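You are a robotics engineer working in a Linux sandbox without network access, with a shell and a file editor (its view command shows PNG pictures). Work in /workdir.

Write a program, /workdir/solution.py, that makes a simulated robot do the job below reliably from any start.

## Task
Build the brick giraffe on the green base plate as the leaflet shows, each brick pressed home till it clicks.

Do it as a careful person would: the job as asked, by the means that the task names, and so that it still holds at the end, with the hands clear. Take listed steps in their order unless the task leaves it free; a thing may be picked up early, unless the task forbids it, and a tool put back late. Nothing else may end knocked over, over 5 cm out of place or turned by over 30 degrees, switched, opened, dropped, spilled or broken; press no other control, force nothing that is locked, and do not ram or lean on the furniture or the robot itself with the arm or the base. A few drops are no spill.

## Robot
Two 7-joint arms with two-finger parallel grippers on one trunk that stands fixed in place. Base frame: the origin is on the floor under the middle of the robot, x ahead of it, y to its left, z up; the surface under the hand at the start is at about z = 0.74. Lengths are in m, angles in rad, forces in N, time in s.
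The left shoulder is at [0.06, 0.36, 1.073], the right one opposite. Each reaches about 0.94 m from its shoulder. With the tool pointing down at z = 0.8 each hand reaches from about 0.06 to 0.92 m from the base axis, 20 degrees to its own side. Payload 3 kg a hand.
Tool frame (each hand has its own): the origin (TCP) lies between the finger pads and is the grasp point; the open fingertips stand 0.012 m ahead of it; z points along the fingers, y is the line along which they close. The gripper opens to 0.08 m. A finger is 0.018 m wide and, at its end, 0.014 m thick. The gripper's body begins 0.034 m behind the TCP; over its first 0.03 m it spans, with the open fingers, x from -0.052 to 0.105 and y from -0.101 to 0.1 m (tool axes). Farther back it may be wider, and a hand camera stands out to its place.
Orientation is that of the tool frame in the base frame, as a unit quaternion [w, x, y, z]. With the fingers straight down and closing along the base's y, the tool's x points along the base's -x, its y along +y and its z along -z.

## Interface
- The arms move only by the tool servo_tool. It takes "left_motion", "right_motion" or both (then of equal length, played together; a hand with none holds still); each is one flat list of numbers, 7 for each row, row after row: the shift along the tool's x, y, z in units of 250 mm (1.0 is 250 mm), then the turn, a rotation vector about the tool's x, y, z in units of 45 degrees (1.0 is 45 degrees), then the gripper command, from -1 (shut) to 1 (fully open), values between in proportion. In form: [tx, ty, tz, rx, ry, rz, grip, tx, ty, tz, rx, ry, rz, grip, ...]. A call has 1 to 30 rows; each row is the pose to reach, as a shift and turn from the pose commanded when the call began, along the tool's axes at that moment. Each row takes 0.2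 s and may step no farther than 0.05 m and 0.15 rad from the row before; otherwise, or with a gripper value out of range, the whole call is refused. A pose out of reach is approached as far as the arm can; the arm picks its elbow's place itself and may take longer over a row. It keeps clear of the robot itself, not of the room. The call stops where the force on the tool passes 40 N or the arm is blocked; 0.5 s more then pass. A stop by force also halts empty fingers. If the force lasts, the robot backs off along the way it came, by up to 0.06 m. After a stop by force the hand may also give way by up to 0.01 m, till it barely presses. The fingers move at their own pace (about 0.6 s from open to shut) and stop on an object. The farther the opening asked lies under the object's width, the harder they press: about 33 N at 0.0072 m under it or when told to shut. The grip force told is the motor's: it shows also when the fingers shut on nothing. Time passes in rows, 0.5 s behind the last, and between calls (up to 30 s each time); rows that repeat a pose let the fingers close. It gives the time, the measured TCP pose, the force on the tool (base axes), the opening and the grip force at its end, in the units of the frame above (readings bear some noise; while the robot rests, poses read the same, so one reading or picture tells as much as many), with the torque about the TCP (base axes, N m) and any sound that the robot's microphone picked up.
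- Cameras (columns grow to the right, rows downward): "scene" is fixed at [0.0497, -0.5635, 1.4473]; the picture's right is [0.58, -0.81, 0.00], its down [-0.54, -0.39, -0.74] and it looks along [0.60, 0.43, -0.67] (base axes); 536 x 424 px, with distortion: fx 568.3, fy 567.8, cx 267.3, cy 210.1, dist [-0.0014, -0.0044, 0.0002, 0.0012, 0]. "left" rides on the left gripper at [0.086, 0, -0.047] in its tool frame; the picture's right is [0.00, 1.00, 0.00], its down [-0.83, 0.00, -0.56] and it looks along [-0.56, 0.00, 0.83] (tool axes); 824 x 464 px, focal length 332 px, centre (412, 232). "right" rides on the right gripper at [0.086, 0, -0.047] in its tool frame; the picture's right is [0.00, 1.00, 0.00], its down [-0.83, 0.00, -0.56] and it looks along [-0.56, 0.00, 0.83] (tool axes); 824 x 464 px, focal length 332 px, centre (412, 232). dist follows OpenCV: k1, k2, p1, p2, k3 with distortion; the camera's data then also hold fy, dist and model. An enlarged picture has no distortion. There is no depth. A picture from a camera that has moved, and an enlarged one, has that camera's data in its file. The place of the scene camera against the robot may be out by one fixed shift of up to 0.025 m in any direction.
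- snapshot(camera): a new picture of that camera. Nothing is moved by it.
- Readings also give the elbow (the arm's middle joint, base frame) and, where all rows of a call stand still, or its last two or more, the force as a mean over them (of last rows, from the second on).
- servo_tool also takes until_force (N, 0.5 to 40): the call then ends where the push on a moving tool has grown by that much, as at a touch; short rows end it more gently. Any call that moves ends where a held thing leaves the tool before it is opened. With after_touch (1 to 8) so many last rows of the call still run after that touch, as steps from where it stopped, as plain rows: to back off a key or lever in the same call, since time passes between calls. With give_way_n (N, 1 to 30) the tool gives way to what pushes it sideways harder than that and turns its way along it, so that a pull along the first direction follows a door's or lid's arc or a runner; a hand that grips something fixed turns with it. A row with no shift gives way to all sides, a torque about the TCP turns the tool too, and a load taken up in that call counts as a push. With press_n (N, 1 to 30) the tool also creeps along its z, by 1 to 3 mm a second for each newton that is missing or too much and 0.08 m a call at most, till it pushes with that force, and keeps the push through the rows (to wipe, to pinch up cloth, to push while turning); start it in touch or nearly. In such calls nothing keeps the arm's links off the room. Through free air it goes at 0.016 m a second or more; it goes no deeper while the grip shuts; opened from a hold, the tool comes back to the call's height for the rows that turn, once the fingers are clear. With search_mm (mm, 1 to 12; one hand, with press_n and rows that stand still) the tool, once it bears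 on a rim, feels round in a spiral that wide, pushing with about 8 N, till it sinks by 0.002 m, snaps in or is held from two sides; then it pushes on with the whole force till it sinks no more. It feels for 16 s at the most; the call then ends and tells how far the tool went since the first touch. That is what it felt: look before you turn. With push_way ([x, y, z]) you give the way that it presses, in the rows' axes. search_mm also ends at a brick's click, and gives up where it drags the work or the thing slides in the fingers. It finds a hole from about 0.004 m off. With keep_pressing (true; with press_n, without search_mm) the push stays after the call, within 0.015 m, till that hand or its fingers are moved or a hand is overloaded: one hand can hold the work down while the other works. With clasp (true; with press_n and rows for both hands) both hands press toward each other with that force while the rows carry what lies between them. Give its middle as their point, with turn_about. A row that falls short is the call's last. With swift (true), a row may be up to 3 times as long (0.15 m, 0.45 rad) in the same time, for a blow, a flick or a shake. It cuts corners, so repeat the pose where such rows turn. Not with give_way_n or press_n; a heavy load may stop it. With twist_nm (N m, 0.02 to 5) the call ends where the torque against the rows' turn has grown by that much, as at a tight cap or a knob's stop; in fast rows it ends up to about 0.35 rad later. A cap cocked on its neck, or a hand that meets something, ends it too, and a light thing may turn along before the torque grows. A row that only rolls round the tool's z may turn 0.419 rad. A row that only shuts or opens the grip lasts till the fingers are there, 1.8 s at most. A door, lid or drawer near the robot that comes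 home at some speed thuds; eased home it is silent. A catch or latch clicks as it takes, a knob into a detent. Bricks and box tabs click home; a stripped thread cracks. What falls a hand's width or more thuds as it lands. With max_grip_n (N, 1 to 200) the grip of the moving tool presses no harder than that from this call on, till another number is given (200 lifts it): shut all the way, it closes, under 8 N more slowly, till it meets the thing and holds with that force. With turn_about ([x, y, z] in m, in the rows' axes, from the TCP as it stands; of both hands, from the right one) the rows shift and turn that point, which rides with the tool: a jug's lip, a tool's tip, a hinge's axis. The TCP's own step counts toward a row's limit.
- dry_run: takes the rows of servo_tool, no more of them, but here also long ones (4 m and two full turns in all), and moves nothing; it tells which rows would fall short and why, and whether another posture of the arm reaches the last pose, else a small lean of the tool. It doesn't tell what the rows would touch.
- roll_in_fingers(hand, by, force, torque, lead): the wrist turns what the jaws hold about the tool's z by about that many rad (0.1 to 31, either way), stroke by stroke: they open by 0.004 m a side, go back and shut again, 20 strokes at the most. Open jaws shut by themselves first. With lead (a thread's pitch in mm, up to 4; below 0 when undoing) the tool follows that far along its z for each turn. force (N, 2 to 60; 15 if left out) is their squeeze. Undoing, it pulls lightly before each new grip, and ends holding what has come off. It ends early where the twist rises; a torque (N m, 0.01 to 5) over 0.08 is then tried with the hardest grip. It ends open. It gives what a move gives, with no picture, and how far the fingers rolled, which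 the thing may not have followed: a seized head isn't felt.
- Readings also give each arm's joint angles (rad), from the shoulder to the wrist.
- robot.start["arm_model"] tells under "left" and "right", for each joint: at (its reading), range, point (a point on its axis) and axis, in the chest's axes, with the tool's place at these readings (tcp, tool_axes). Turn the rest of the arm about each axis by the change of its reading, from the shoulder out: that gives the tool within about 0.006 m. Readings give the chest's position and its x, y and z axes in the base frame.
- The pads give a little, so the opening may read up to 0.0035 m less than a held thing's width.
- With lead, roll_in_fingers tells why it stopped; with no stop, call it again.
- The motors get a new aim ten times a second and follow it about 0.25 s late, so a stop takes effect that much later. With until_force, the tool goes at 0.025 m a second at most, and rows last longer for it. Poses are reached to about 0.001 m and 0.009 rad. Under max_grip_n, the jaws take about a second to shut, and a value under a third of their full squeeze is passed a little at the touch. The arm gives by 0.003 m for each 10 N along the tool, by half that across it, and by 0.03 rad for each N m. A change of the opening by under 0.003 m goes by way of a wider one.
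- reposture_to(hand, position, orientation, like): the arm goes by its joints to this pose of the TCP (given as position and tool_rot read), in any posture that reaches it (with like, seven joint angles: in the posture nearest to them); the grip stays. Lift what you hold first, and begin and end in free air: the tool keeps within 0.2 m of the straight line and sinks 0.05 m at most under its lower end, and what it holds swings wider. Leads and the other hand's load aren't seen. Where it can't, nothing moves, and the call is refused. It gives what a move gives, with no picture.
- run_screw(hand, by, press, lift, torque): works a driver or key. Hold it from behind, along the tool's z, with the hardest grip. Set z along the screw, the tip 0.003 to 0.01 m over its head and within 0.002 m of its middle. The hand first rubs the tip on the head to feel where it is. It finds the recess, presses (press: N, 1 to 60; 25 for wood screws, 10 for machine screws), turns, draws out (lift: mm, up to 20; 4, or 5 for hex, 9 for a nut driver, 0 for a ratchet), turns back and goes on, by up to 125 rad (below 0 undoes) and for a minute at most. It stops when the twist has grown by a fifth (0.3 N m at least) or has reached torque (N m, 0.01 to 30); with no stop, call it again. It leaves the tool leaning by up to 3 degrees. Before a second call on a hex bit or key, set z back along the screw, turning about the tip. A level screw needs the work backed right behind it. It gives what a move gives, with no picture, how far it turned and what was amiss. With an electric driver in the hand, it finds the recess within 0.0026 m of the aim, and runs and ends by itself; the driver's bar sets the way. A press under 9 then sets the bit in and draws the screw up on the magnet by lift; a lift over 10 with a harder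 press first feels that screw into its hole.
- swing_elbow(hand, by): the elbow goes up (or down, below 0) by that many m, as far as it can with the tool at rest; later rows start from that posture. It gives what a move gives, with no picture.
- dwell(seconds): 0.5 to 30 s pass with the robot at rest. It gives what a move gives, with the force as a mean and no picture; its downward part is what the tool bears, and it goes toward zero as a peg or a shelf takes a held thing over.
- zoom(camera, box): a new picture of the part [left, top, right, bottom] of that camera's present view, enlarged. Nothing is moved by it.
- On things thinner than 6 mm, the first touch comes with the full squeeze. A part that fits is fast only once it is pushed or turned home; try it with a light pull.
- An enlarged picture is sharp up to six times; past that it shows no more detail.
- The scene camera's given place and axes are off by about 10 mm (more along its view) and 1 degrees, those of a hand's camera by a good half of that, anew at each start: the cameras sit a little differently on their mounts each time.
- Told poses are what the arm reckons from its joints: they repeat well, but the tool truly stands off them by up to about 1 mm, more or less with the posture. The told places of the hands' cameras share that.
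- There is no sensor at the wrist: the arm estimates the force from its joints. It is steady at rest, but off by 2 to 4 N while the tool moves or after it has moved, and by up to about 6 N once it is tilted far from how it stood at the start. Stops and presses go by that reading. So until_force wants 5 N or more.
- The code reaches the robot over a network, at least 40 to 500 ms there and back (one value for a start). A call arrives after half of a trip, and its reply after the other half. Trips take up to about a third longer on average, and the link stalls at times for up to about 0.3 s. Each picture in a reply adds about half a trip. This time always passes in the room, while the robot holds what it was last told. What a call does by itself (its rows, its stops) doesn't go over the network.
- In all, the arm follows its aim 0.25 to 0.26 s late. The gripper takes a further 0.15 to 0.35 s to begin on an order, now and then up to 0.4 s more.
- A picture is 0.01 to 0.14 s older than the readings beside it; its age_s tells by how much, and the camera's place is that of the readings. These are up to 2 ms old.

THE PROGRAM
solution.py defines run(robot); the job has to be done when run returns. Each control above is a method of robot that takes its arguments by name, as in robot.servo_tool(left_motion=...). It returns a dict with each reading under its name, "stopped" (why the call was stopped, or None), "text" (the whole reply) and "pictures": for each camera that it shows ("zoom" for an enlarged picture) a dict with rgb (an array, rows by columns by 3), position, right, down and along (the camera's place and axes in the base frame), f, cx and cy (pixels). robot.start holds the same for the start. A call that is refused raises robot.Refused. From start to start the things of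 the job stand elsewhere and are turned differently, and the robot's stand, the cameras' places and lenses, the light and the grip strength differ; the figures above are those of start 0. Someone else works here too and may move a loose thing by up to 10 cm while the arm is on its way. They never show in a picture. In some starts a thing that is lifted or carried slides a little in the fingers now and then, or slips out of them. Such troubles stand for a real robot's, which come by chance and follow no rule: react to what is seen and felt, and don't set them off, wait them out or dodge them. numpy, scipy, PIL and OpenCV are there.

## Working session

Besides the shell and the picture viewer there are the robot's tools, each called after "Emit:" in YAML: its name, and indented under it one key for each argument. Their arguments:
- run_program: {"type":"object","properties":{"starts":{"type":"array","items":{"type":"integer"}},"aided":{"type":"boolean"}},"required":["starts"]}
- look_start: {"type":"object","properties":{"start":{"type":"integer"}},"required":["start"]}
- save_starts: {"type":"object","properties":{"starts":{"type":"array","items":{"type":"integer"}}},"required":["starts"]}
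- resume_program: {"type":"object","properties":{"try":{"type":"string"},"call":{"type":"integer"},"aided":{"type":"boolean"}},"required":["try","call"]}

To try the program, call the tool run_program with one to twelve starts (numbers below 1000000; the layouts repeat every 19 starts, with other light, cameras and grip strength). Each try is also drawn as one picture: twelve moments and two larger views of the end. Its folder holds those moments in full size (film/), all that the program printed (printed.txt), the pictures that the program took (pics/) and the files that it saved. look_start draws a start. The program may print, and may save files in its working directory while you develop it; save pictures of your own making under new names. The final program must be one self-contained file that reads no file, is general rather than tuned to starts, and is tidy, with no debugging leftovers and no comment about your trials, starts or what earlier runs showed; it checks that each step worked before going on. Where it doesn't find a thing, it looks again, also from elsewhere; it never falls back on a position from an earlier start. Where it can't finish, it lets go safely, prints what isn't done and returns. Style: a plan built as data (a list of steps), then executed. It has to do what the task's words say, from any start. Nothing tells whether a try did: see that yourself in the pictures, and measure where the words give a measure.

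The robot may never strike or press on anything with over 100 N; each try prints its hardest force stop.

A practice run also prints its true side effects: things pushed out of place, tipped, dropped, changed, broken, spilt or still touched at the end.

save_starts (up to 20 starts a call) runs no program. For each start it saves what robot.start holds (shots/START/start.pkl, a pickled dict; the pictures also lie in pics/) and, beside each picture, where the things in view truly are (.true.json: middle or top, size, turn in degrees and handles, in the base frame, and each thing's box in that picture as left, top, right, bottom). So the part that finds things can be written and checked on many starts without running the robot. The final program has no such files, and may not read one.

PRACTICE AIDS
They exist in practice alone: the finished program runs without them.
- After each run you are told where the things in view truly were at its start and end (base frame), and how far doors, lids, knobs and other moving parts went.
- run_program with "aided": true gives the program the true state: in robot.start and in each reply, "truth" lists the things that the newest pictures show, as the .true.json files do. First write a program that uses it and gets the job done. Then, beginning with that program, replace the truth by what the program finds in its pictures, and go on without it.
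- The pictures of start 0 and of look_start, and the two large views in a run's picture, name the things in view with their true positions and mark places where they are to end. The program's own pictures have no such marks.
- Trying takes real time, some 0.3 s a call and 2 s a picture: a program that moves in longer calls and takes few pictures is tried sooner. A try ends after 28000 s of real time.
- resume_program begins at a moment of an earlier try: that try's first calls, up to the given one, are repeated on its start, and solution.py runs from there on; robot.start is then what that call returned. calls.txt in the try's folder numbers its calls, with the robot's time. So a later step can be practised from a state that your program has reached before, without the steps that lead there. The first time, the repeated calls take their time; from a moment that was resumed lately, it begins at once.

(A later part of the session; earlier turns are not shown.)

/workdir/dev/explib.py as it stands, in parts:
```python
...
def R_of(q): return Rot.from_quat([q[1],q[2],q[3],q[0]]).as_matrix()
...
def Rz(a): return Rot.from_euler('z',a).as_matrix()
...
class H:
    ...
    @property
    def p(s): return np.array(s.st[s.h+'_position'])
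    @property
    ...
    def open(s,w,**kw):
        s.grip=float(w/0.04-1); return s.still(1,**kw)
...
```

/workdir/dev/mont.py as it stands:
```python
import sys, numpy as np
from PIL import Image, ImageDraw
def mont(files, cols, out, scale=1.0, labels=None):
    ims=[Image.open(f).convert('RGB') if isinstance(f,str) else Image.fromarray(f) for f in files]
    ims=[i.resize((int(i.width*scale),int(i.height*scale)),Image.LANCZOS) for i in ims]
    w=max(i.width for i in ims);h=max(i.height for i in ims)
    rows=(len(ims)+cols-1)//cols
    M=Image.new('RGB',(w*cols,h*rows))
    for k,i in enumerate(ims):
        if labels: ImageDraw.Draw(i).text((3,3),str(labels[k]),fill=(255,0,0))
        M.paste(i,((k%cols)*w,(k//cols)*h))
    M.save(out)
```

View /workdir/dev/m1.png

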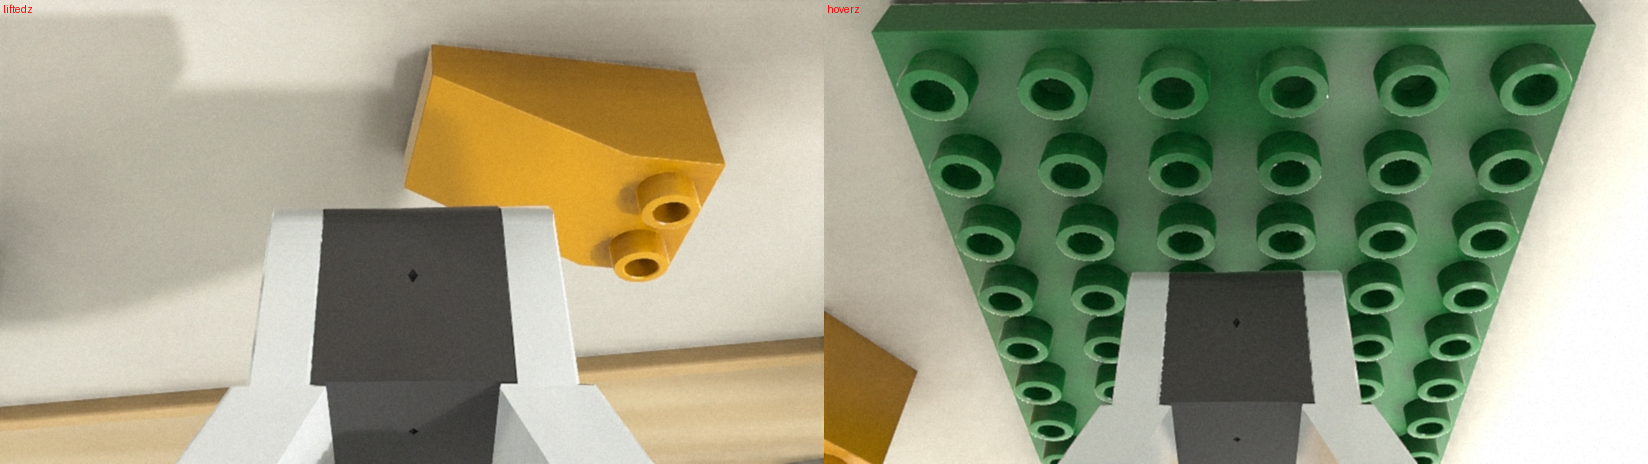

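Emit:
run_program:
  starts: [7]
  aided: true

```text
start 7: the program ran to its end; ended at 93 s after 62 calls; force stops 0; side effects: none; picture: runs/005_start7/film.png
truly, at the start (base frame, m): green base plate middle [0.607, -0.098, 0.754], turned 91.0 degrees; black two-by-two brick middle [0.635, -0.257, 0.761], turned 171.0 degrees; black two-by-two brick middle [0.707, -0.379, 0.761], turned -78.0 degrees; light green two-by-two brick middle [0.599, -0.459, 0.761], turned -133.0 degrees; yellow two-by-two brick middle [0.699, -0.083, 0.761], turned 119.0 degrees; yellow two-by-two brick middle [0.549, -0.386, 0.761], turned -100.0 degrees; yellow two-by-two brick middle [0.557, 0.364, 0.752], turned 75.0 degrees; yellow two-by-two brick middle [0.54, -0.448, 0.761], turned -110.0 degrees; yellow two-by-six brick middle [0.73, 0.156, 0.761], turned -121.0 degrees; yellow two-by-two sloped brick middle [0.755, -0.042, 0.761], turned -169.0 degrees; brown two-by-two brick middle [0.546, 0.081, 0.761], turned 98.0 degrees; yellow two-by-two brick middle [0.498, 0.374, 0.752], turned -175.0 degrees; yellow two-by-two sloped brick middle [0.545, 0.03, 0.761], turned -179.0 degrees; brown two-by-two brick middle [0.5, -0.167, 0.761], turned -134.0 degrees; yellow two-by-two brick middle [0.698, 0.029, 0.761], turned 84.0 degrees; brown two-by-two brick middle [0.641, 0.369, 0.752], turned -137.0 degrees
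truly, at the end (base frame, m): green base plate middle [0.607, -0.098, 0.754], turned 91.0 degrees; black two-by-two brick middle [0.635, -0.257, 0.761], turned 171.0 degrees; black two-by-two brick middle [0.707, -0.379, 0.761], turned -78.0 degrees; light green two-by-two brick middle [0.599, -0.459, 0.761], turned -133.0 degrees; yellow two-by-two brick middle [0.699, -0.083, 0.761], turned 119.0 degrees; yellow two-by-two brick middle [0.549, -0.386, 0.761], turned -100.0 degrees; yellow two-by-two brick middle [0.54, -0.448, 0.761], turned -110.0 degrees; yellow two-by-six brick middle [0.73, 0.156, 0.761], turned -121.0 degrees; yellow two-by-two sloped brick middle [0.755, -0.042, 0.761], turned -169.0 degrees; brown two-by-two brick middle [0.546, 0.081, 0.761], turned 98.0 degrees; yellow two-by-two brick middle [0.498, 0.374, 0.752], turned -175.0 degrees; yellow two-by-two sloped brick middle [0.545, 0.03, 0.761], turned -179.0 degrees; brown two-by-two brick middle [0.5, -0.167, 0.761], turned -134.0 degrees; yellow two-by-two brick middle [0.698, 0.029, 0.761], turned 84.0 degrees; yellow two-by-two brick middle [0.547, 0.273, 0.761], turned 24.0 degrees; yellow two-by-three brick middle [0.547, -0.287, 0.761], turned -144.0 degrees
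err [-0.1 -0.3  0.4] F [0.6, 1.1, 0.7] T [-0.06, 0.25, -0.17] op 0.08 0.0 stop None []
move t 53.7 [0.5897, 0.0306, 0.8707] err [ 0.1  0.6 -1. ] F [1.2, -0.5, 0.9] T [0.2, 0.61, -0.12] op 0.08 0.1 stop None []
move t 57.3 [0.6102, -0.0096, 0.8665] err [ 0.2 -0.3  0. ] F [0.1, 1.2, -0.2] T [0.07, 0.25, -0.18] op 0.08 0.1 stop None []
move t 63.3 [0.6104, 0.0695, 0.8674] err [0.4 0.2 0.9] F [0.8, 0.3, 0.3] T [0.11, 0.26, -0.02] op 0.08 0.0 stop None []
move t 66.8 [0.6189, -0.3002, 1.0807] err [-1.1 -0.2  0.7] F [0.1, 0.7, -0.6] T [-0.07, 0.46, -0.09] op 0.08 0.1 stop None []
move t 69.3 [0.6204, -0.0495, 1.0799] err [ 0.4  0.5 -0.1] F [0.4, 1.2, -0.8] T [-0.2, 0.36, -0.09] op 0.08 0.1 stop None []
move t 71.5 [0.4995, -0.2998, 0.9996] err [-0.5  0.2 -0.4] F [1.0, 1.3, -0.3] T [-0.01, 0.28, -0.09] op 0.08 0.0 stop None []
move t 74.9 [0.5976, -0.0984, 0.8476] err [-0.2 -0.4 -0.5] F [-1.6, -0.8, 0.6] T [0.08, -0.08, -0.15] op 0.08 0.1 stop None []
[0.539, 0.766, 0.204, 1.538, -0.187, 0.86, 0.81] [0.2889, 0.203, 1.245]
move t 76.7 [0.6357, -0.0966, 0.8416] err [-10.4   1.4   1.5] F [-1.2, 0.6, 0.3] T [0.01, -0.28, -0.2] op 0.08 0.1 stop None ['left hand out of reach, approached as far as the arm can: row 5 (row 5: the arm is stretched; short by 0.01 m and 0.105 rad)']
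[0.527, 1.33, 0.265, 0.49, -0.014, 1.672, 0.634] [0.331, 0.1769, 1.0709]
move t 79.8 [0.6138, -0.0591, 0.8407] err [0.  0.4 0.6] F [-0.1, 1.8, 0.2] T [-0.13, -0.11, -0.15] op 0.08 0.1 stop None []
[0.325, 0.71, 0.297, 1.756, 0.559, 0.574, 1.482] [0.304, 0.2519, 1.261]
move t 81.7 [0.6052, -0.1079, 0.8481] err [-0.2 -0.8  0. ] F [-2.4, -0.8, -0.8] T [0.06, -0.1, -0.22] op 0.08 0.0 stop None []
[0.812, 0.792, -0.127, 1.478, 0.115, 0.874, 2.046] [0.2622, 0.1621, 1.2369]
move t 87.0 [0.6053, -0.089, 0.8476] err [-0.1 -0.1 -0.5] F [-1.5, -0.3, -1.4] T [0.06, -0.04, -0.18] op 0.08 0.0 stop None []
[0.387, 0.796, 0.372, 1.531, -0.346, 0.883, -0.515] [0.307, 0.2271, 1.2391]
move t 89.8 [0.6111, -0.1168, 0.843] err [-2.7 19.7  2.9] F [-0.7, -0.8, 0.1] T [-0.07, 0.01, -0.17] op 0.08 0.2 stop None ['left hand out of reach, approached as far as the arm can: row 4 (row 4: the arm would meet the other arm; short by 0.01 m and 0.105 rad)']
[0.293, 1.311, 1.047, 0.929, -1.131, 1.639, -0.305] [0.3419, 0.2001, 1.114]
move t 92.9 [0.6285, -0.0985, 0.8284] err [-0.5 -0.5  0.1] F [-1.0, 0.0, 0.5] T [-0.02, -0.15, -0.19] op 0.08 0.0 stop None []
[0.101, 1.342, 1.094, 1.025, -0.892, 1.449, 0.963] [0.367, 0.255, 1.108]
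```

```bash
cd /workdir; python3 -c "
import sys,pickle; sys.path.insert(0,'dev')
from mont import *
L=pickle.load(open('runs/005_start7/log.pkl','rb'))
S=[l for l in L if l['tag'] in ('slope','head','horn')]
mont([l['pic']['rgb'] for l in S],3,'dev/m1.png',0.7,[l['tag'] for l in S])
S=[l for l in L if l['tag'] in ('survey',)]
mont([l['pic']['rgb'] for l in S],2,'dev/m2.png',1,[l['tag'] for l in S])
"
```

```text
(no output)
```

View /workdir/dev/m1.png

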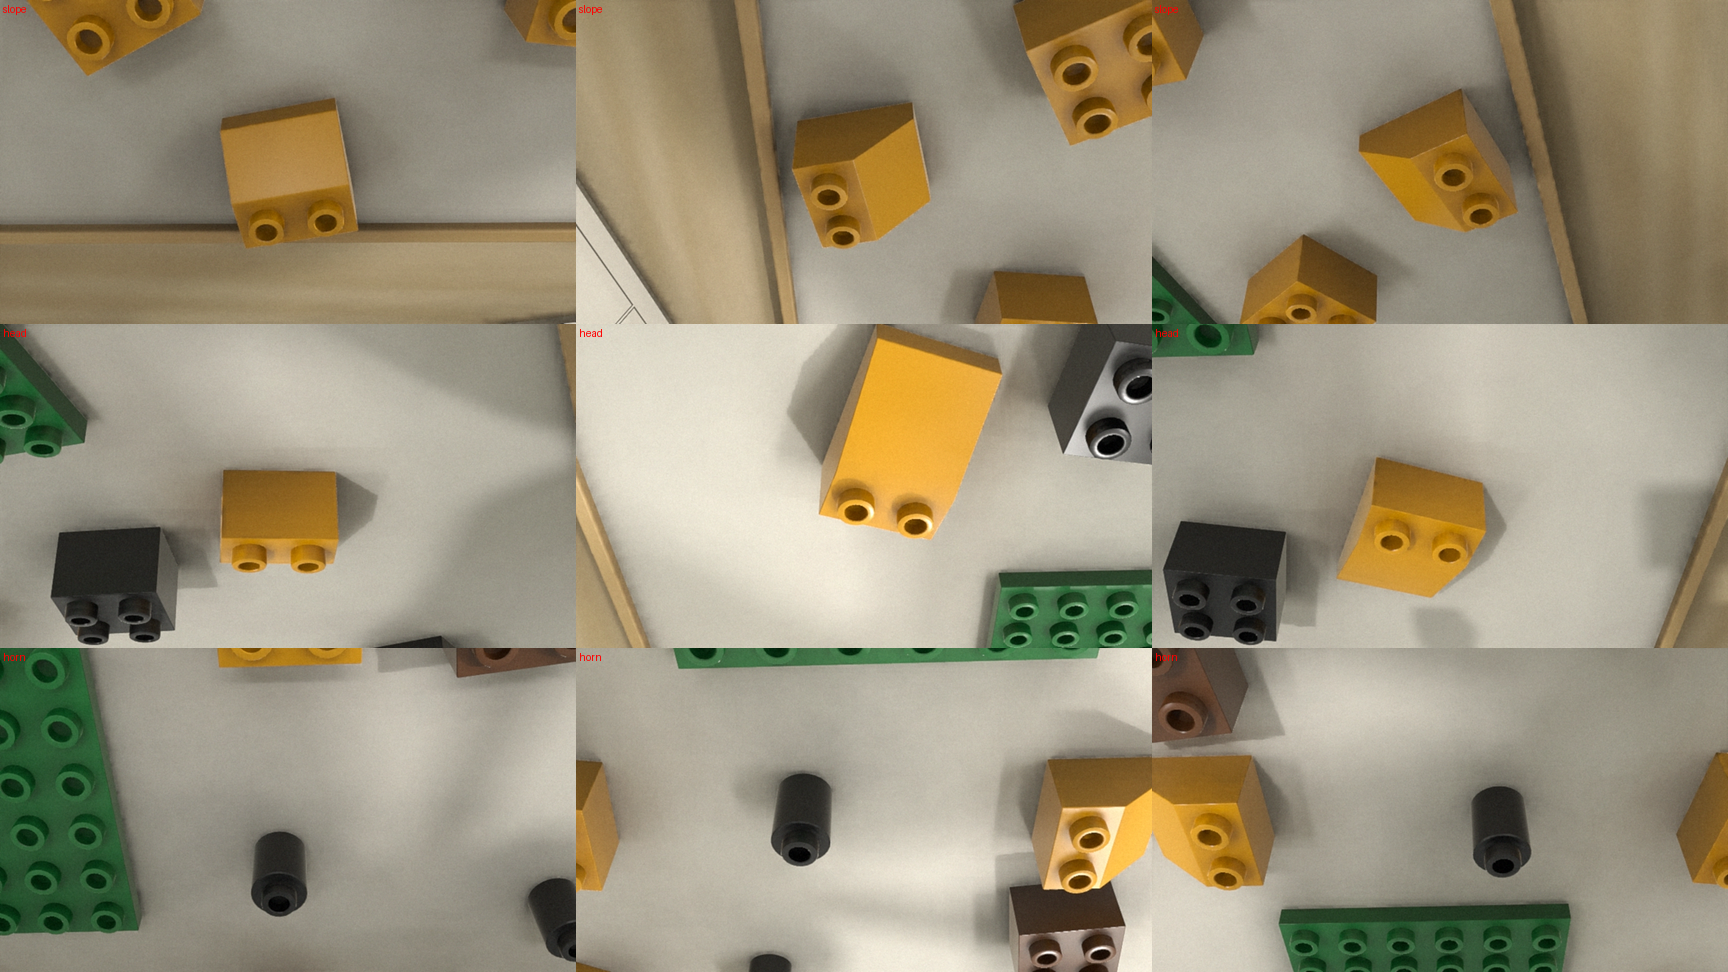

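View /workdir/dev/m2.png

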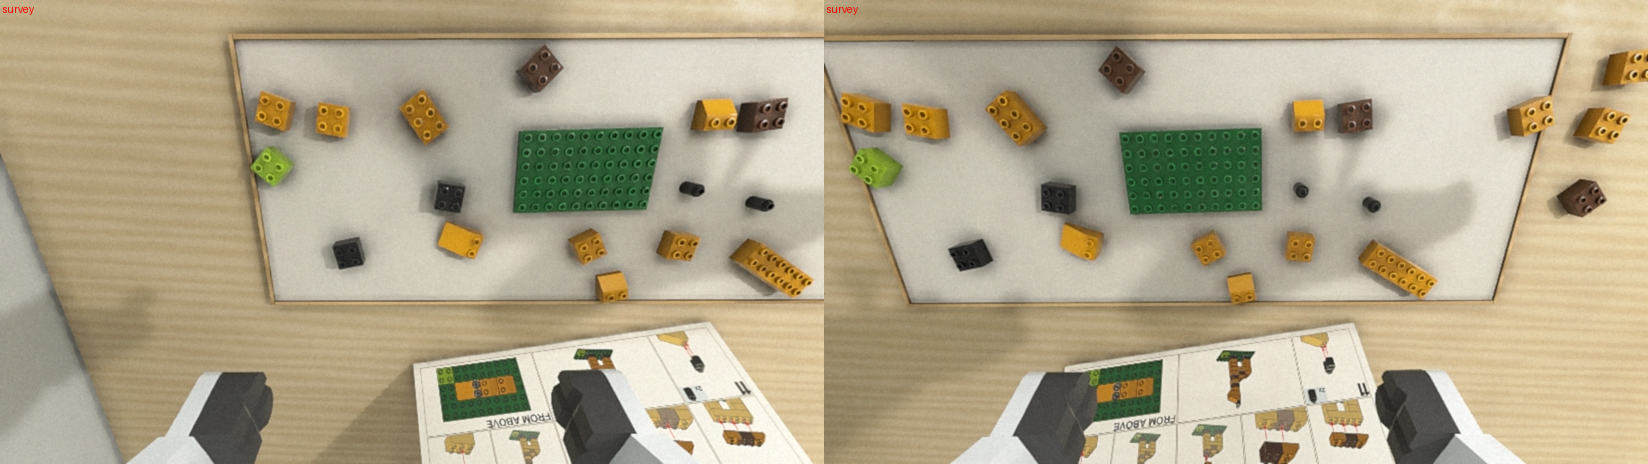

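```bash
cd /workdir; cat > dev/geo0.py <<'E'
# geometry measurement: bundle adjustment with free dimensions
import numpy as np, cv2, pickle, sys
from scipy.spatial.transform import Rotation as Rot
from scipy.spatial import ConvexHull
from scipy.optimize import least_squares
sys.path.insert(0,'dev')
from explib import R_of,Rz
def planes(V):
    E=np.unique(np.round(ConvexHull(V).equations,6),axis=0)
    return np.vstack([E,np.repeat(E[:1],14-len(E),0)])
def prism(x,y,r,z0,z1):
    a=np.arange(12)*np.pi/6
    return planes([[x+r*np.cos(t),y+r*np.sin(t),z] for t in a for z in (z0,z1)])
def build(kind,g):
    P=[];T=[];L=[];S=[]
    def seg(a,b,n,lab):
        a=np.array(a);b=np.array(b)
        for s in np.linspace(.08,.92,n): P.append(a+(b-a)*s);T.append((b-a)/np.linalg.norm(b-a));L.append(lab)
    def ring(x,y,z,r,n,lab):
        for t in np.arange(n)*2*np.pi/n: P.append([x+r*np.cos(t),y+r*np.sin(t),z]);T.append([-np.sin(t),np.cos(t),0]);L.append(lab)
    nx,ny={'plate':(10,6),'b2':(2,2),'slope':(2,2),'head':(3,2),'horn':(1,1)}[kind]
    h=g['ph'] if kind=='plate' else g['h']
    gap=g['pgap'] if kind=='plate' else g['gap']
    a=nx*.008-gap;b=ny*.008-gap
    if kind=='horn':
        ring(0,0,0,g['hr'],32,'hb');ring(0,0,g['hh'],g['hr'],32,'ht');S.append(prism(0,0,g['hr'],0,g['hh']));h=g['hh']
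    else:
        prof=[(-a,0),(a,0),(a,h),(-a,h)] if kind in('plate','b2') else [(-a,0),(a,0),(a,g['lip'+kind]),(-a+g['flat'+kind],h),(-a,h)]
        for i,(x,z) in enumerate(prof):
            x2,z2=prof[(i+1)%len(prof)]
            seg((x,-b,z),(x,b,z),16,'e')
            for y in(-b,b): seg((x,y,z),(x2,y,z2),12,'e')
        S.append(planes([(x,y,z) for x,z in prof for y in(-b,b)]))
    for i in range(1 if kind in('slope','head') else nx):
        for j in range(ny):
            x=(i-(nx-1)/2)*.016;y=(j-(ny-1)/2)*.016
            ring(x,y,h+g['sh'],g['sr'],12,'o');ring(x,y,h+g['sh'],g['ir'],12,'i');ring(x,y,h,g['sr'],12,'b')
            S.append(prism(x,y,g['sr'],h,h+g['sh']) if SOL[0] else np.zeros((14,4)))
    return np.array(P),np.array(T),np.array(L),np.array(S)
SOL=[True]
def visible(P,eye,S):
    d=eye-P
    f0=P@S[:,:,:3].reshape(-1,3).T+S[:,:,3].ravel()+1.5e-4
    fd=d@S[:,:,:3].reshape(-1,3).T
    fd=np.where(abs(fd)<1e-12,1e-12,fd)
    t=(-f0/fd).reshape(len(P),len(S),-1);fd=fd.reshape(t.shape)
    lo=np.where(fd<0,t,0).max(2);hi=np.where(fd>0,t,1).min(2)
    return ~(lo<hi).any(1)
def proj(pic,C,c,P):
    Q=(P-c)@C
    return Q[:,:2]/Q[:,2:]*pic['f']+[pic['cx'],pic['cy']]
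def measure(img,uv,n,reach):
    s=np.arange(-reach-1,reach+1.01,.5)
    t=n[:,::-1]*[1,-1]
    prof=0
    for k in(-1,0,1):
        X=(uv+k*t)[:,None]+s[None,:,None]*n[:,None]
        prof=prof+cv2.remap(img,X[...,0].astype('f4'),X[...,1].astype('f4'),cv2.INTER_CUBIC)/3
    G=np.linalg.norm(prof[:,2:]-prof[:,:-2],axis=2);s=s[1:-1]
    pk=(G[:,1:-1]>=G[:,2:])&(G[:,1:-1]>G[:,:-2])
    sc=np.where(pk,G[:,1:-1]*np.exp(-.5*(s[1:-1]/(.6*reach))**2),0)
    k=sc.argmax(1)+1;i=np.arange(len(uv))
    a,b,c=G[i,k-1],G[i,k],G[i,k+1]
    off=s[k]+.25*(a-c)/np.minimum(a-2*b+c,-1e-6)
    return off,np.where(sc.max(1)>0,b,0)
def draw(pic,uv,name,sc=2):
    im=cv2.resize(pic['rgb'],None,fx=sc,fy=sc,interpolation=cv2.INTER_CUBIC)
    for u in uv: cv2.circle(im,tuple(np.round((u+.5)*sc-.5).astype(int)),1,(255,0,255),-1)
    return im
G0=dict(ph=.0064,h=.0192,gap=.0001,pgap=.0001,sr=.0047,ir=.0031,sh=.0045,hr=.0072,hh=.0192,lipslope=.006,liphead=.006,flatslope=.016,flathead=.016)
def told(l):
    c=l['pic'];C=Rot.from_matrix(np.stack([c['right'],c['down'],c['along']],1)).as_matrix();return C,np.array(c['position'])
E
cat > dev/t1.py <<'E'
from geo0 import *
from mont import mont
L=pickle.load(open('runs/005_start7/log.pkl','rb'))
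cal=[l for l in L if l['tag']=='cal']
g=dict(G0)
P,T,lab,S=build('plate',g)
Rp=Rz(np.radians(91));tp=np.array([.607,-.098,.749])
ims=[];res=[]
for l in cal:
    pic=l['pic'];C,c=told(l);C=Rp.T@C;c=Rp.T@(c-tp)
    img=cv2.GaussianBlur(pic['rgb'].astype('f4'),(0,0),.6)
    # coarse: green silhouette
    r=img; m=((r[...,1]>r[...,0]*1.25)&(r[...,1]>r[...,2]*1.15)).astype('u1')
    n,lb,st,ce=cv2.connectedComponentsWithStats(cv2.morphologyEx(m,cv2.MORPH_CLOSE,np.ones((5,5))))
    k=1+st[1:,4].argmax()
    hull=cv2.convexHull(proj(pic,C,c,P[lab=='e']).astype('f4'));M=cv2.moments(hull)
    M2=cv2.moments(cv2.convexHull(np.argwhere(lb==k)[:,::-1].astype('f4')))
    sh=np.array([M2['m10'],M2['m01']])/M2['m00']-np.array([M['m10'],M['m01']])/M['m00']
    c=c-C[:,:2]@sh/pic['f']*np.linalg.norm(c)
    for it,reach in enumerate([8,8,5,3,2,2,1.5,1.5,1.5]):
        v=visible(P,c,S)
        if it<3: v&=lab=='e'
        uv=proj(pic,C,c,P[v]);t=proj(pic,C,c,P[v]+T[v]*1e-4)-uv;t/=np.linalg.norm(t,axis=1)[:,None];n=t[:,::-1]*[1,-1]
        off,mag=measure(img,uv,n,reach);w=np.sqrt(mag/(mag+15));tg=uv+off[:,None]*n
        f=lambda x:w*((proj(pic,Rot.from_rotvec(x[:3]).as_matrix()@C,Rot.from_rotvec(x[:3]).apply(c)+x[3:],P[v])-tg)*n).sum(1)
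        s=least_squares(f,np.zeros(6),loss='cauchy',f_scale=reach/5,x_scale=[1,1,1,.1,.1,.1]);x=s.x
        C=Rot.from_rotvec(x[:3]).as_matrix()@C;c=Rot.from_rotvec(x[:3]).apply(c)+x[3:]
    C0,c0=told(l)
    print(l['hand'],np.round(np.median(abs(s.fun)),3),np.round(C0.T@(Rp@c+tp-c0)*1e3,1),np.round(np.degrees(Rot.from_matrix(C0.T@Rp@C).as_rotvec()),2))
    ims.append(draw(pic,proj(pic,C,c,P[v]),'')[200:800,400:1250]);res.append((l,C,c))
pickle.dump(res,open('dev/cal.pkl','wb'))
mont(ims[:4],2,'dev/m1.png')
E
PYTHONPATH=dev python3 dev/t1.py
```

```text
Traceback (most recent call last):
  File "/workdir/dev/t1.py", line 1, in <module>
    from geo0 import *
  File "/workdir/dev/geo0.py", line 2, in <module>
    import numpy as np, cv2, pickle, sys
ModuleNotFoundError: No module named 'cv2'
```

View /workdir/dev/m1.png

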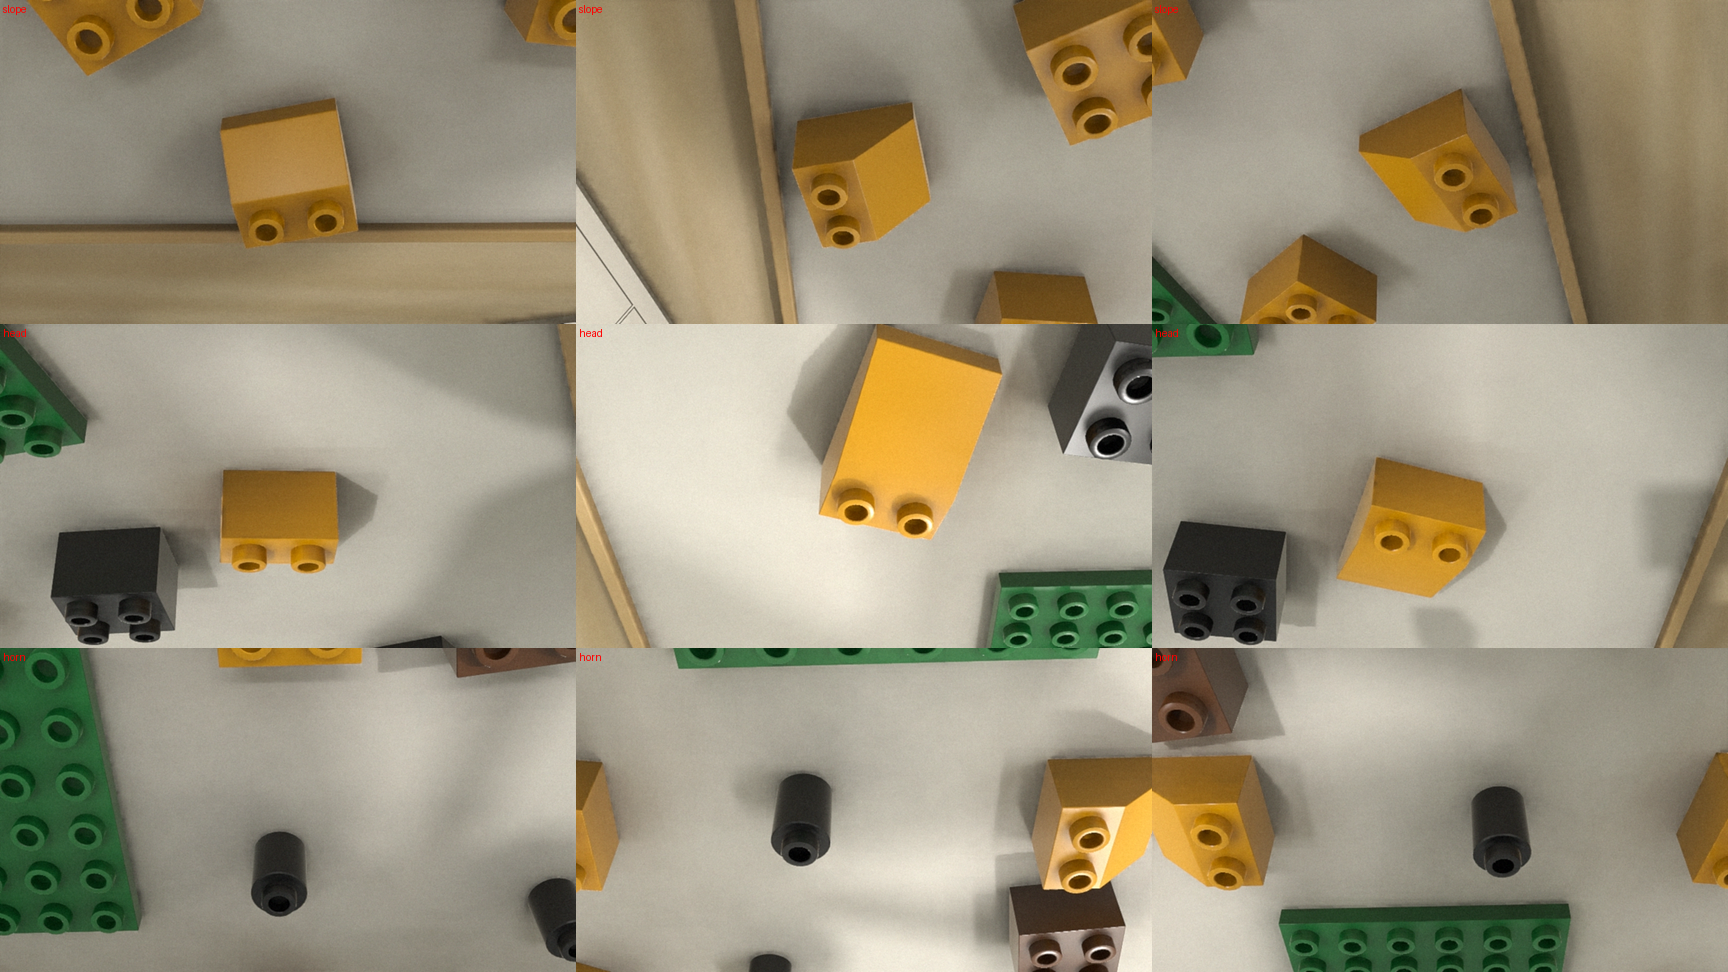

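```bash
cd /workdir; time python3 dev/t1.py
```

```text
right 0.345 [ 1.1 -3.4  4.5] [ 0.35 -0.15  0.63]
right 0.302 [ 0.2 -2.7  4.2] [0.45 0.07 0.73]
right 0.297 [-0.7 -3.8  4.4] [0.24 0.3  0.71]
right 0.357 [-0.  -3.5  3.9] [0.39 0.05 0.76]
right 0.373 [ 1.6 -3.8  4.2] [ 0.29 -0.3   0.54]
right 0.301 [ 1.4 -3.7  4.1] [ 0.32 -0.21  0.69]
right 0.349 [ 0.9 -4.   4. ] [0.32 0.02 0.74]
right 0.354 [ 0.4 -3.2  4.6] [ 0.4  -0.09  0.68]
left 0.298 [ 2.  -0.2 -2.8] [-0.01 -0.16 -0.01]
left 0.265 [ 1.3 -0.6 -3.1] [ 0.03 -0.03  0.13]
left 0.247 [ 0.5 -1.8 -3.5] [-0.01  0.07  0.05]
left 0.283 [ 1.3 -1.2 -4.3] [ 0.21 -0.22 -0.  ]
left 0.285 [ 3.6 -0.1 -3.1] [ 0.03 -0.16 -0.01]
left 0.266 [ 3.4 -0.4 -2.8] [ 0.05 -0.16  0.12]
left 0.268 [ 1.3 -0.5 -2.6] [ 0.15 -0.08  0.08]
real	0m9.380s
user	0m16.259s
sys	0m0.710s
```

```bash
cd /workdir; cat > dev/t2.py <<'E'
from geo0 import *
import geo0
from mont import mont
def bundle(kind,views,g,free,reaches,shared=False,fixf=True):
    # views: list of [pic,C,c] in the object's frame
    imgs=[cv2.GaussianBlur(v[0]['rgb'].astype('f4'),(0,0),.6) for v in views]
    fs=1.0
    for reach in reaches:
        SOL[0]=True;P,T,lab,S=build(kind,g);SOL[0]=False
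        D=[]
        for k in free:
            g2=dict(g);g2[k]+=1e-4;D.append((build(kind,g2)[0]-P)/1e-4)
        D=np.array(D);obs=[]
        for (pic,C,c),img in zip(views,imgs):
            v=visible(P,c,S);uv=proj(pic,C,c,P);v&=(uv>8).all(1)&(uv<np.array(img.shape[1::-1])-8).all(1)
            if reach>5: v&=np.isin(lab,['e','hb','ht'])
            uv=uv[v];t=proj(pic,C,c,P[v]+T[v]*1e-4)-uv;t/=np.linalg.norm(t,axis=1)[:,None];n=t[:,::-1]*[1,-1]
            off,mag=measure(img,uv,n,reach);obs.append((v,n,np.sqrt(mag/(mag+15)),uv+off[:,None]*n))
        nf=len(free)
        def cam(x,C,c): r=Rot.from_rotvec(x[:3]);return r.as_matrix()@C,r.apply(c)+x[3:]*.1
        def f(x):
            Q=P+np.tensordot(x[:nf]*.1,D,1)
            out=[o[2]*((proj(vw[0],*cam(x[nf+6*i:nf+6*i+6],vw[1],vw[2]),Q[o[0]])-o[3])*o[1]).sum(1) for i,(vw,o) in enumerate(zip(views,obs))]
            return np.concatenate(out+[x[:nf]*(1e4 if reach>5 else 10)]+[x[nf+6*i:nf+6*i+3]*[100,100,0 if kind!='horn' else 100] for i in range(len(views))])
        s=least_squares(f,np.zeros(nf+6*len(views)),loss='cauchy',f_scale=max(.3,reach/5),max_nfev=15);x=s.x
        for k,d in zip(free,x): g[k]+=d*.1
        for i,vw in enumerate(views): vw[1],vw[2]=cam(x[nf+6*i:nf+6*i+6],vw[1],vw[2])
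    print(kind,'med',np.median(abs(s.fun)),{k:round(g[k]*1e3,2) for k in free})
    return [draw(vw[0],proj(vw[0],vw[1],vw[2],P[o[0]]),'') for vw,o in zip(views,obs)]
if __name__=='__main__':
    res=pickle.load(open('dev/cal.pkl','rb'))
    g=dict(G0)
    V=[[l['pic'],C,c] for l,C,c in res[:8]]
    ims=bundle('plate',V,g,['ph','pgap','sr','ir','sh'],[2,2,1.5,1.5])
    Rp=Rz(np.radians(91));tp=np.array([.607,-.098,.749])
    for (l,_,_),(_,C,c) in zip(res,V):
        C0,c0=told(l)
        print(l['hand'],np.round(C0.T@(Rp@c+tp-c0)*1e3,1),np.round(np.degrees(Rot.from_matrix(C0.T@Rp@C).as_rotvec()),2))
    mont([i[200:800,400:1250] for i in ims[6:8]],2,'dev/m1.png')
    L=pickle.load(open('runs/004_start7/log.pkl','rb'))
    for l in L:
      if l['tag'] in('hoverz','calzoom'):
        C,c=told(l);c=c+C@np.array([.0006,-.0035,.0042]);C=C@Rot.from_rotvec(np.radians([.35,-.05,.69])).as_matrix()
        g=dict(G0);vv=[[l['pic'],Rp.T@C,Rp.T@(c-tp)]]
        ims=bundle('plate',vv,g,['ph','pgap','sr','ir','sh'],[5,5,5,4,3,2,2])
        mont(ims,1,f'dev/{l["tag"]}.png',.7)
E
time python3 dev/t2.py
```

```text
plate med 0.12326442612298924 {'ph': np.float64(6.79), 'pgap': np.float64(0.39), 'sr': np.float64(4.62), 'ir': np.float64(2.83), 'sh': np.float64(3.97)}
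right [ 1.1 -3.4  4.9] [ 0.31 -0.17  0.62]
right [ 0.4 -2.9  4.4] [0.37 0.03 0.73]
right [-0.5 -3.8  4.5] [0.21 0.23 0.7 ]
right [ 0.2 -3.9  4.4] [ 0.24 -0.05  0.72]
right [ 1.5 -4.3  4.6] [ 0.13 -0.26  0.56]
right [ 1.2 -4.   4.3] [ 0.22 -0.14  0.7 ]
right [ 1.  -4.4  4.2] [ 0.16 -0.01  0.72]
right [ 0.4 -3.4  4.7] [ 0.3  -0.1   0.69]
plate med 0.18995576729704622 {'ph': np.float64(6.4), 'pgap': np.float64(0.1), 'sr': np.float64(4.62), 'ir': np.float64(2.93), 'sh': np.float64(4.34)}
plate med 0.18054257474709934 {'ph': np.float64(7.43), 'pgap': np.float64(0.35), 'sr': np.float64(4.66), 'ir': np.float64(2.85), 'sh': np.float64(4.13)}
real	0m8.098s
user	0m13.888s
sys	0m0.328s
```

View /workdir/dev/hoverz.png

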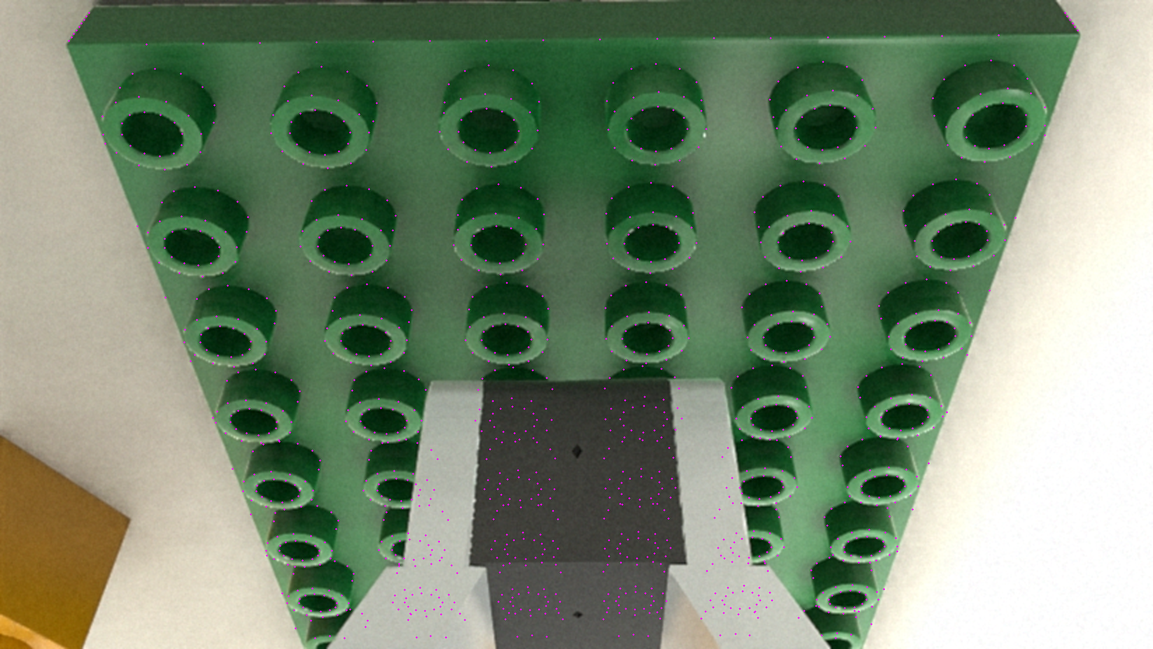

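```bash
cd /workdir; cat > dev/t3.py <<'E'
from t2 import *
L=pickle.load(open('runs/005_start7/log.pkl','rb'))
def corr(l):
    C,c=told(l);return C@Rot.from_rotvec(np.radians([.25,-.05,.69])).as_matrix(),c+C@np.array([.0006,-.0037,.0045])
def omaps(rgb,sig):
    im=cv2.GaussianBlur(rgb.astype('f4'),(0,0),.8)
    gx=cv2.Sobel(im,-1,1,0)/8;gy=cv2.Sobel(im,-1,0,1)/8
    a=(gx*gx).sum(2);b=(gy*gy).sum(2);c=(gx*gy).sum(2);d=a+b+16
    return cv2.GaussianBlur(np.dstack([(a-b)/d,2*c/d]),(0,0),sig)
def search(kind,g,l,xy,yaws,rad):
    SOL[0]=True;P,T,lab,S=build(kind,g);C,c=corr(l);pic=l['pic'];O=omaps(pic['rgb'],1.5);best=(-1e9,)
    O=np.pad(O,((400,400),(400,400),(0,0)))
    for yaw in yaws:
        R=Rz(np.radians(yaw));t=np.array([*xy,.749]);Cl=R.T@C;cl=R.T@(c-t)
        v=visible(P,cl,S);uv=proj(pic,Cl,cl,P[v]);tt=proj(pic,Cl,cl,P[v]+T[v]*1e-4)-uv;th=np.arctan2(tt[:,1],tt[:,0])+np.pi/2
        acc=0
        for (u,w),a in zip(np.round(uv).astype(int)+400,th): acc=acc+O[w-rad:w+rad+1,u-rad:u+rad+1]@np.array([np.cos(2*a),np.sin(2*a)],'f4')
        k=np.unravel_index(acc.argmax(),acc.shape)
        if acc.max()>best[0]:
            u0=proj(pic,C,c,(t+[0,0,.015])[None])[0]+[k[1]-rad,k[0]-rad]
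            d=C@np.array([(u0[0]-pic['cx'])/pic['f'],(u0[1]-pic['cy'])/pic['f'],1]);q=c+d*(.764-c[2])/d[2]
            best=(acc.max(),yaw,q[:2])
    return best
allims=[]
for kind,tag,xy,yaws,free in [('slope','slope',(.755,-.042),range(0,360,4),['h','gap','sr','ir','sh','lipslope','flatslope']),('head','head',(.69,-.225),range(0,360,4),['h','gap','sr','ir','sh','liphead','flathead']),('horn','horn',(.617,.02),[0],['hr','hh','sh'])]:
    g=dict(G0,sr=.00465,ir=.00285,sh=.0041,gap=.0002)
    S=[l for l in L if l['tag']==tag]
    b=search(kind,g,S[2],xy,yaws,100);print(b)
    V=[]
    for l in S:
        b=search(kind,g,l,b[2],b[1]+np.arange(-4,5),25);b=search(kind,g,l,b[2],[b[1]],5)
        C,c=corr(l);R=Rz(np.radians(b[1]));V.append([l['pic'],R.T@C,R.T@(c-[*b[2],.749])])
    ims=bundle(kind,V,g,free,[5,5,5,4,3,2,2]);allims+=[i[:,424:1224] for i in ims]
mont(allims,5,'dev/m1.png',.48)
E
time python3 dev/t3.py
```

```text
(np.float32(141.76796), 192, array([ 0.75432329, -0.04230527]))
slope med 0.16089020210002347 {'h': np.float64(18.64), 'gap': np.float64(0.3), 'sr': np.float64(4.62), 'ir': np.float64(2.87), 'sh': np.float64(4.24), 'lipslope': np.float64(6.64), 'flatslope': np.float64(15.76)}
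(np.float32(72.24464), 252, array([ 0.69022375, -0.24399622]))
head med 0.18690725913134243 {'h': np.float64(18.97), 'gap': np.float64(0.23), 'sr': np.float64(4.62), 'ir': np.float64(2.88), 'sh': np.float64(4.22), 'liphead': np.float64(6.67), 'flathead': np.float64(15.93)}
(np.float32(35.717205), 0, array([0.62675486, 0.02682237]))
horn med 0.15002867755372296 {'hr': np.float64(7.52), 'hh': np.float64(18.34), 'sh': np.float64(3.84)}
real	0m3.786s
user	0m4.446s
sys	0m0.180s
```

View /workdir/dev/m1.png

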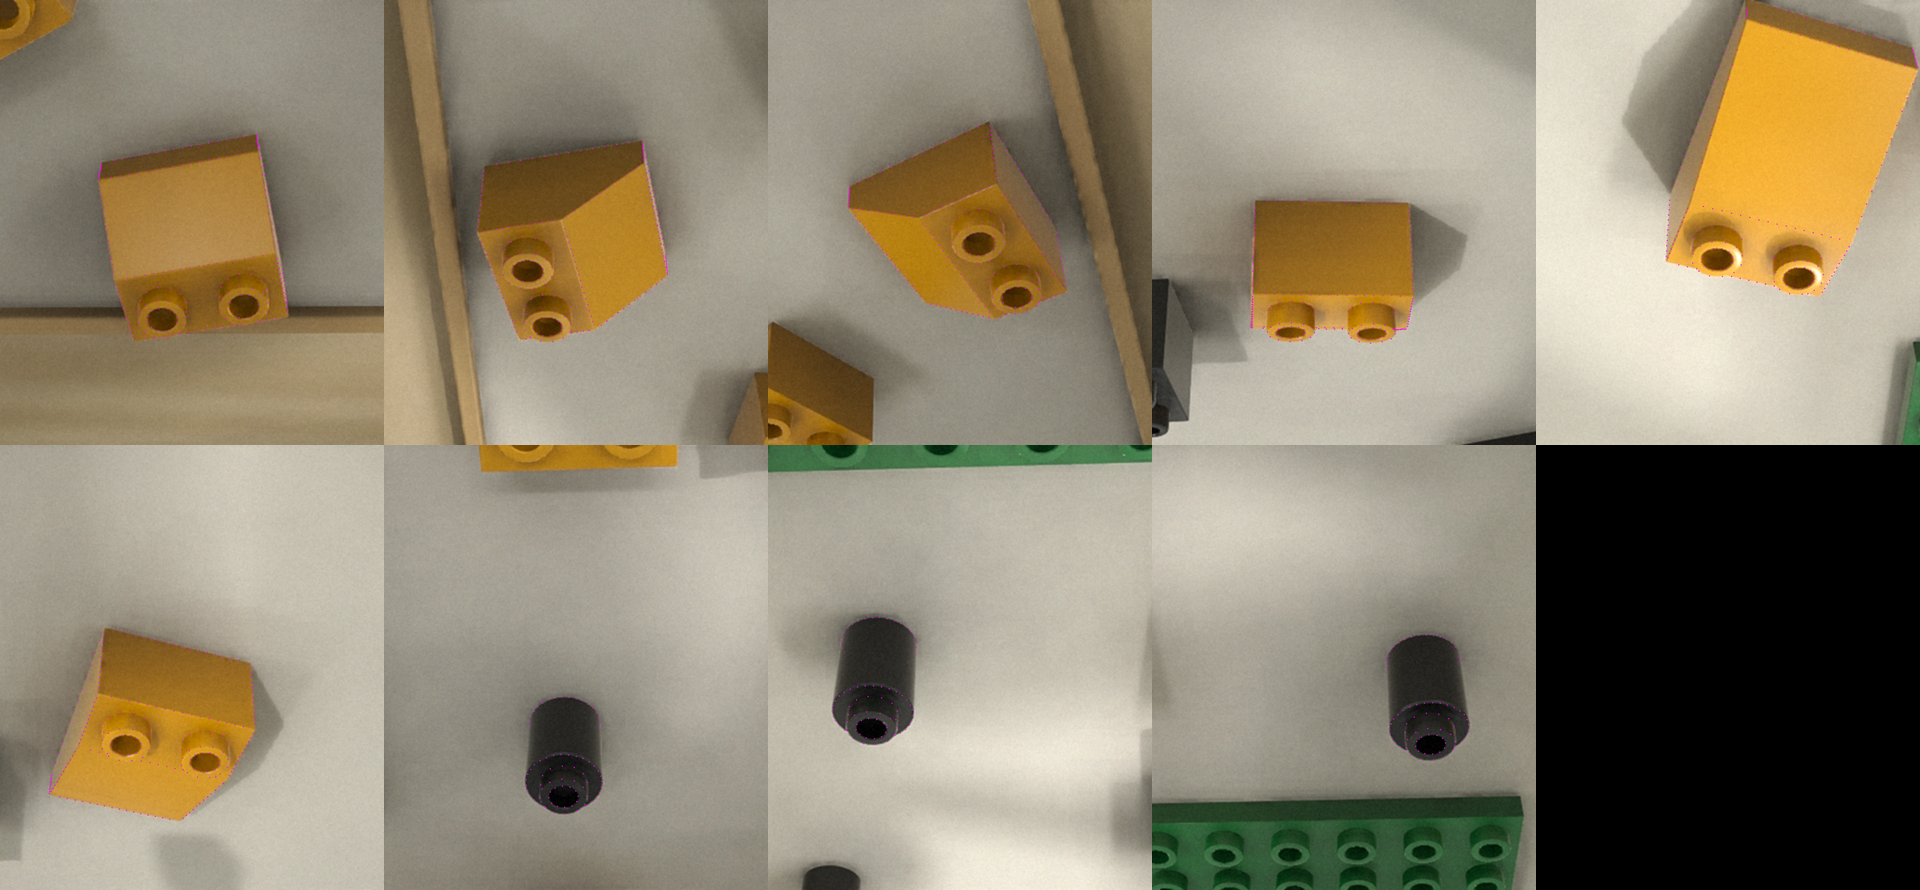

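```bash
cd /workdir; cat > dev/t4.py <<'E'
from t2 import *
res=pickle.load(open('dev/cal.pkl','rb'))
g=dict(G0,sr=.00463,ir=.00285,sh=.0041,pgap=.0003,ph=.0069)
np.set_printoptions(suppress=True,precision=2,linewidth=150)
for hand in('right','left'):
    RR=[r for r in res if r[0]['hand']==hand]
    V=[[l['pic'],C,c] for l,C,c in RR]
    bundle('plate',V,g,['ph'],[2,1.5])
    for mode in('cam','tool'):
        A=[]
        for l,_,_ in RR:
            if mode=='cam': A.append(told(l))
            else:
                R=R_of(l['st'][hand+'_tool_rot']);p=np.array(l['st'][hand+'_position'])
                a=np.radians(34.3);M=np.array([[0,1,0],[-np.cos(a),0,-np.sin(a)],[-np.sin(a),0,np.cos(a)]]).T
                A.append((R@M,p+R@[.086,0,-.0475]))
        def f(x,full=False):
            X=Rot.from_rotvec(x[:3]).as_matrix();Rp=Rz(x[6]);out=[]
            for (C0,c0),(_,C,c) in zip(A,V):
                Cw=C0@X;cw=c0+C0@x[3:6]
                Ro=Cw@C.T;to=cw-Ro@c
                out.append(np.r_[(to-x[7:10])*1e3,Rot.from_matrix(Ro@Rp.T).as_rotvec()*200])
            return np.array(out) if full else np.ravel(out)
        s=least_squares(f,np.r_[np.zeros(6),np.radians(91),.607,-.098,.749]);x=s.x
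        print(hand,mode,'rms',np.sqrt(np.mean(s.fun**2)).round(3),'rot',np.degrees(x[:3]),'t',x[3:6]*1e3,'plate',np.degrees(x[6]).round(2),x[7:]*1e3)
        print(f(x,True))
        if mode=='tool': print('cam in tool',(M@x[3:6]+[.086,0,-.0475])*1e3)
E
time python3 dev/t4.py
```

```text
plate med 0.1309885842793233 {'ph': np.float64(6.46)}
right cam rms 0.218 rot [0.26 0.06 0.32] t [ 0.28 -3.78  4.2 ] plate 91.39 [606.61 -97.96 749.44]
[[-0.12 -0.16  0.16  0.06 -0.29 -0.04]
 [-0.14  0.   -0.1   0.04 -0.38  0.07]
 [ 0.09 -0.1   0.02 -0.27 -0.63 -0.07]
 [ 0.03  0.04 -0.04  0.02 -0.49 -0.  ]
 [ 0.07  0.02  0.12  0.37 -0.42 -0.02]
 [ 0.12 -0.17 -0.18  0.23 -0.61  0.01]
 [-0.05  0.13 -0.14  0.33 -0.27  0.01]
 [ 0.    0.25  0.15  0.13 -0.2   0.04]]
right tool rms 0.125 rot [0.28 0.12 0.19] t [ 0.05 -3.87  4.82] plate 91.47 [607.12 -98.1  748.82]
[[ 0.13  0.03  0.04 -0.03 -0.12 -0.01]
 [-0.11 -0.03  0.15  0.07  0.06  0.12]
 [ 0.12 -0.04 -0.01 -0.08 -0.32  0.08]
 [-0.03 -0.07 -0.08  0.01  0.05  0.05]
 [-0.13 -0.01  0.    0.03  0.06 -0.18]
 [ 0.09 -0.2  -0.07  0.1  -0.39 -0.18]
 [-0.    0.08 -0.04  0.04  0.28  0.07]
 [-0.06  0.24 -0.01  0.14  0.18  0.04]]
cam in tool [ 86.48   0.05 -41.34]
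plate med 0.1136943220101761 {'ph': np.float64(6.25)}
left cam rms 0.233 rot [ 0.01  0.09 -0.38] t [ 1.73 -1.52 -2.9 ] plate 91.49 [605.88 -97.2  749.  ]
[[-0.23 -0.27 -0.13  0.09  0.05 -0.09]
 [ 0.27 -0.03  0.1   0.13  0.    0.13]
 [-0.16 -0.34 -0.16 -0.25 -0.26 -0.17]
 [-0.14  0.37 -0.37  0.47 -0.2  -0.01]
 [-0.22  0.16 -0.33  0.27  0.16 -0.14]
 [ 0.1   0.03  0.35  0.23 -0.22  0.23]
 [ 0.38  0.08  0.54  0.12 -0.28  0.06]]
left tool rms 0.296 rot [ 0.04  0.07 -0.22] t [ 1.72 -1.57 -2.37] plate 91.29 [606.37 -98.34 749.11]
[[-0.02 -0.14  0.06  0.29  0.25  0.06]
 [ 0.2   0.2   0.01  0.01  0.16 -0.  ]
 [-0.06 -0.31 -0.14 -0.34  0.15 -0.27]
 [-0.2  -0.17 -0.35  0.64  0.25 -0.35]
 [-0.68 -0.16 -0.08 -0.22  0.53 -0.27]
 [ 0.14  0.29  0.48 -0.08  0.34  0.5 ]
 [ 0.62  0.29  0.02  0.3  -0.09  0.33]]
cam in tool [ 88.63   1.72 -48.58]
real	0m4.230s
user	0m7.632s
sys	0m0.307s
```

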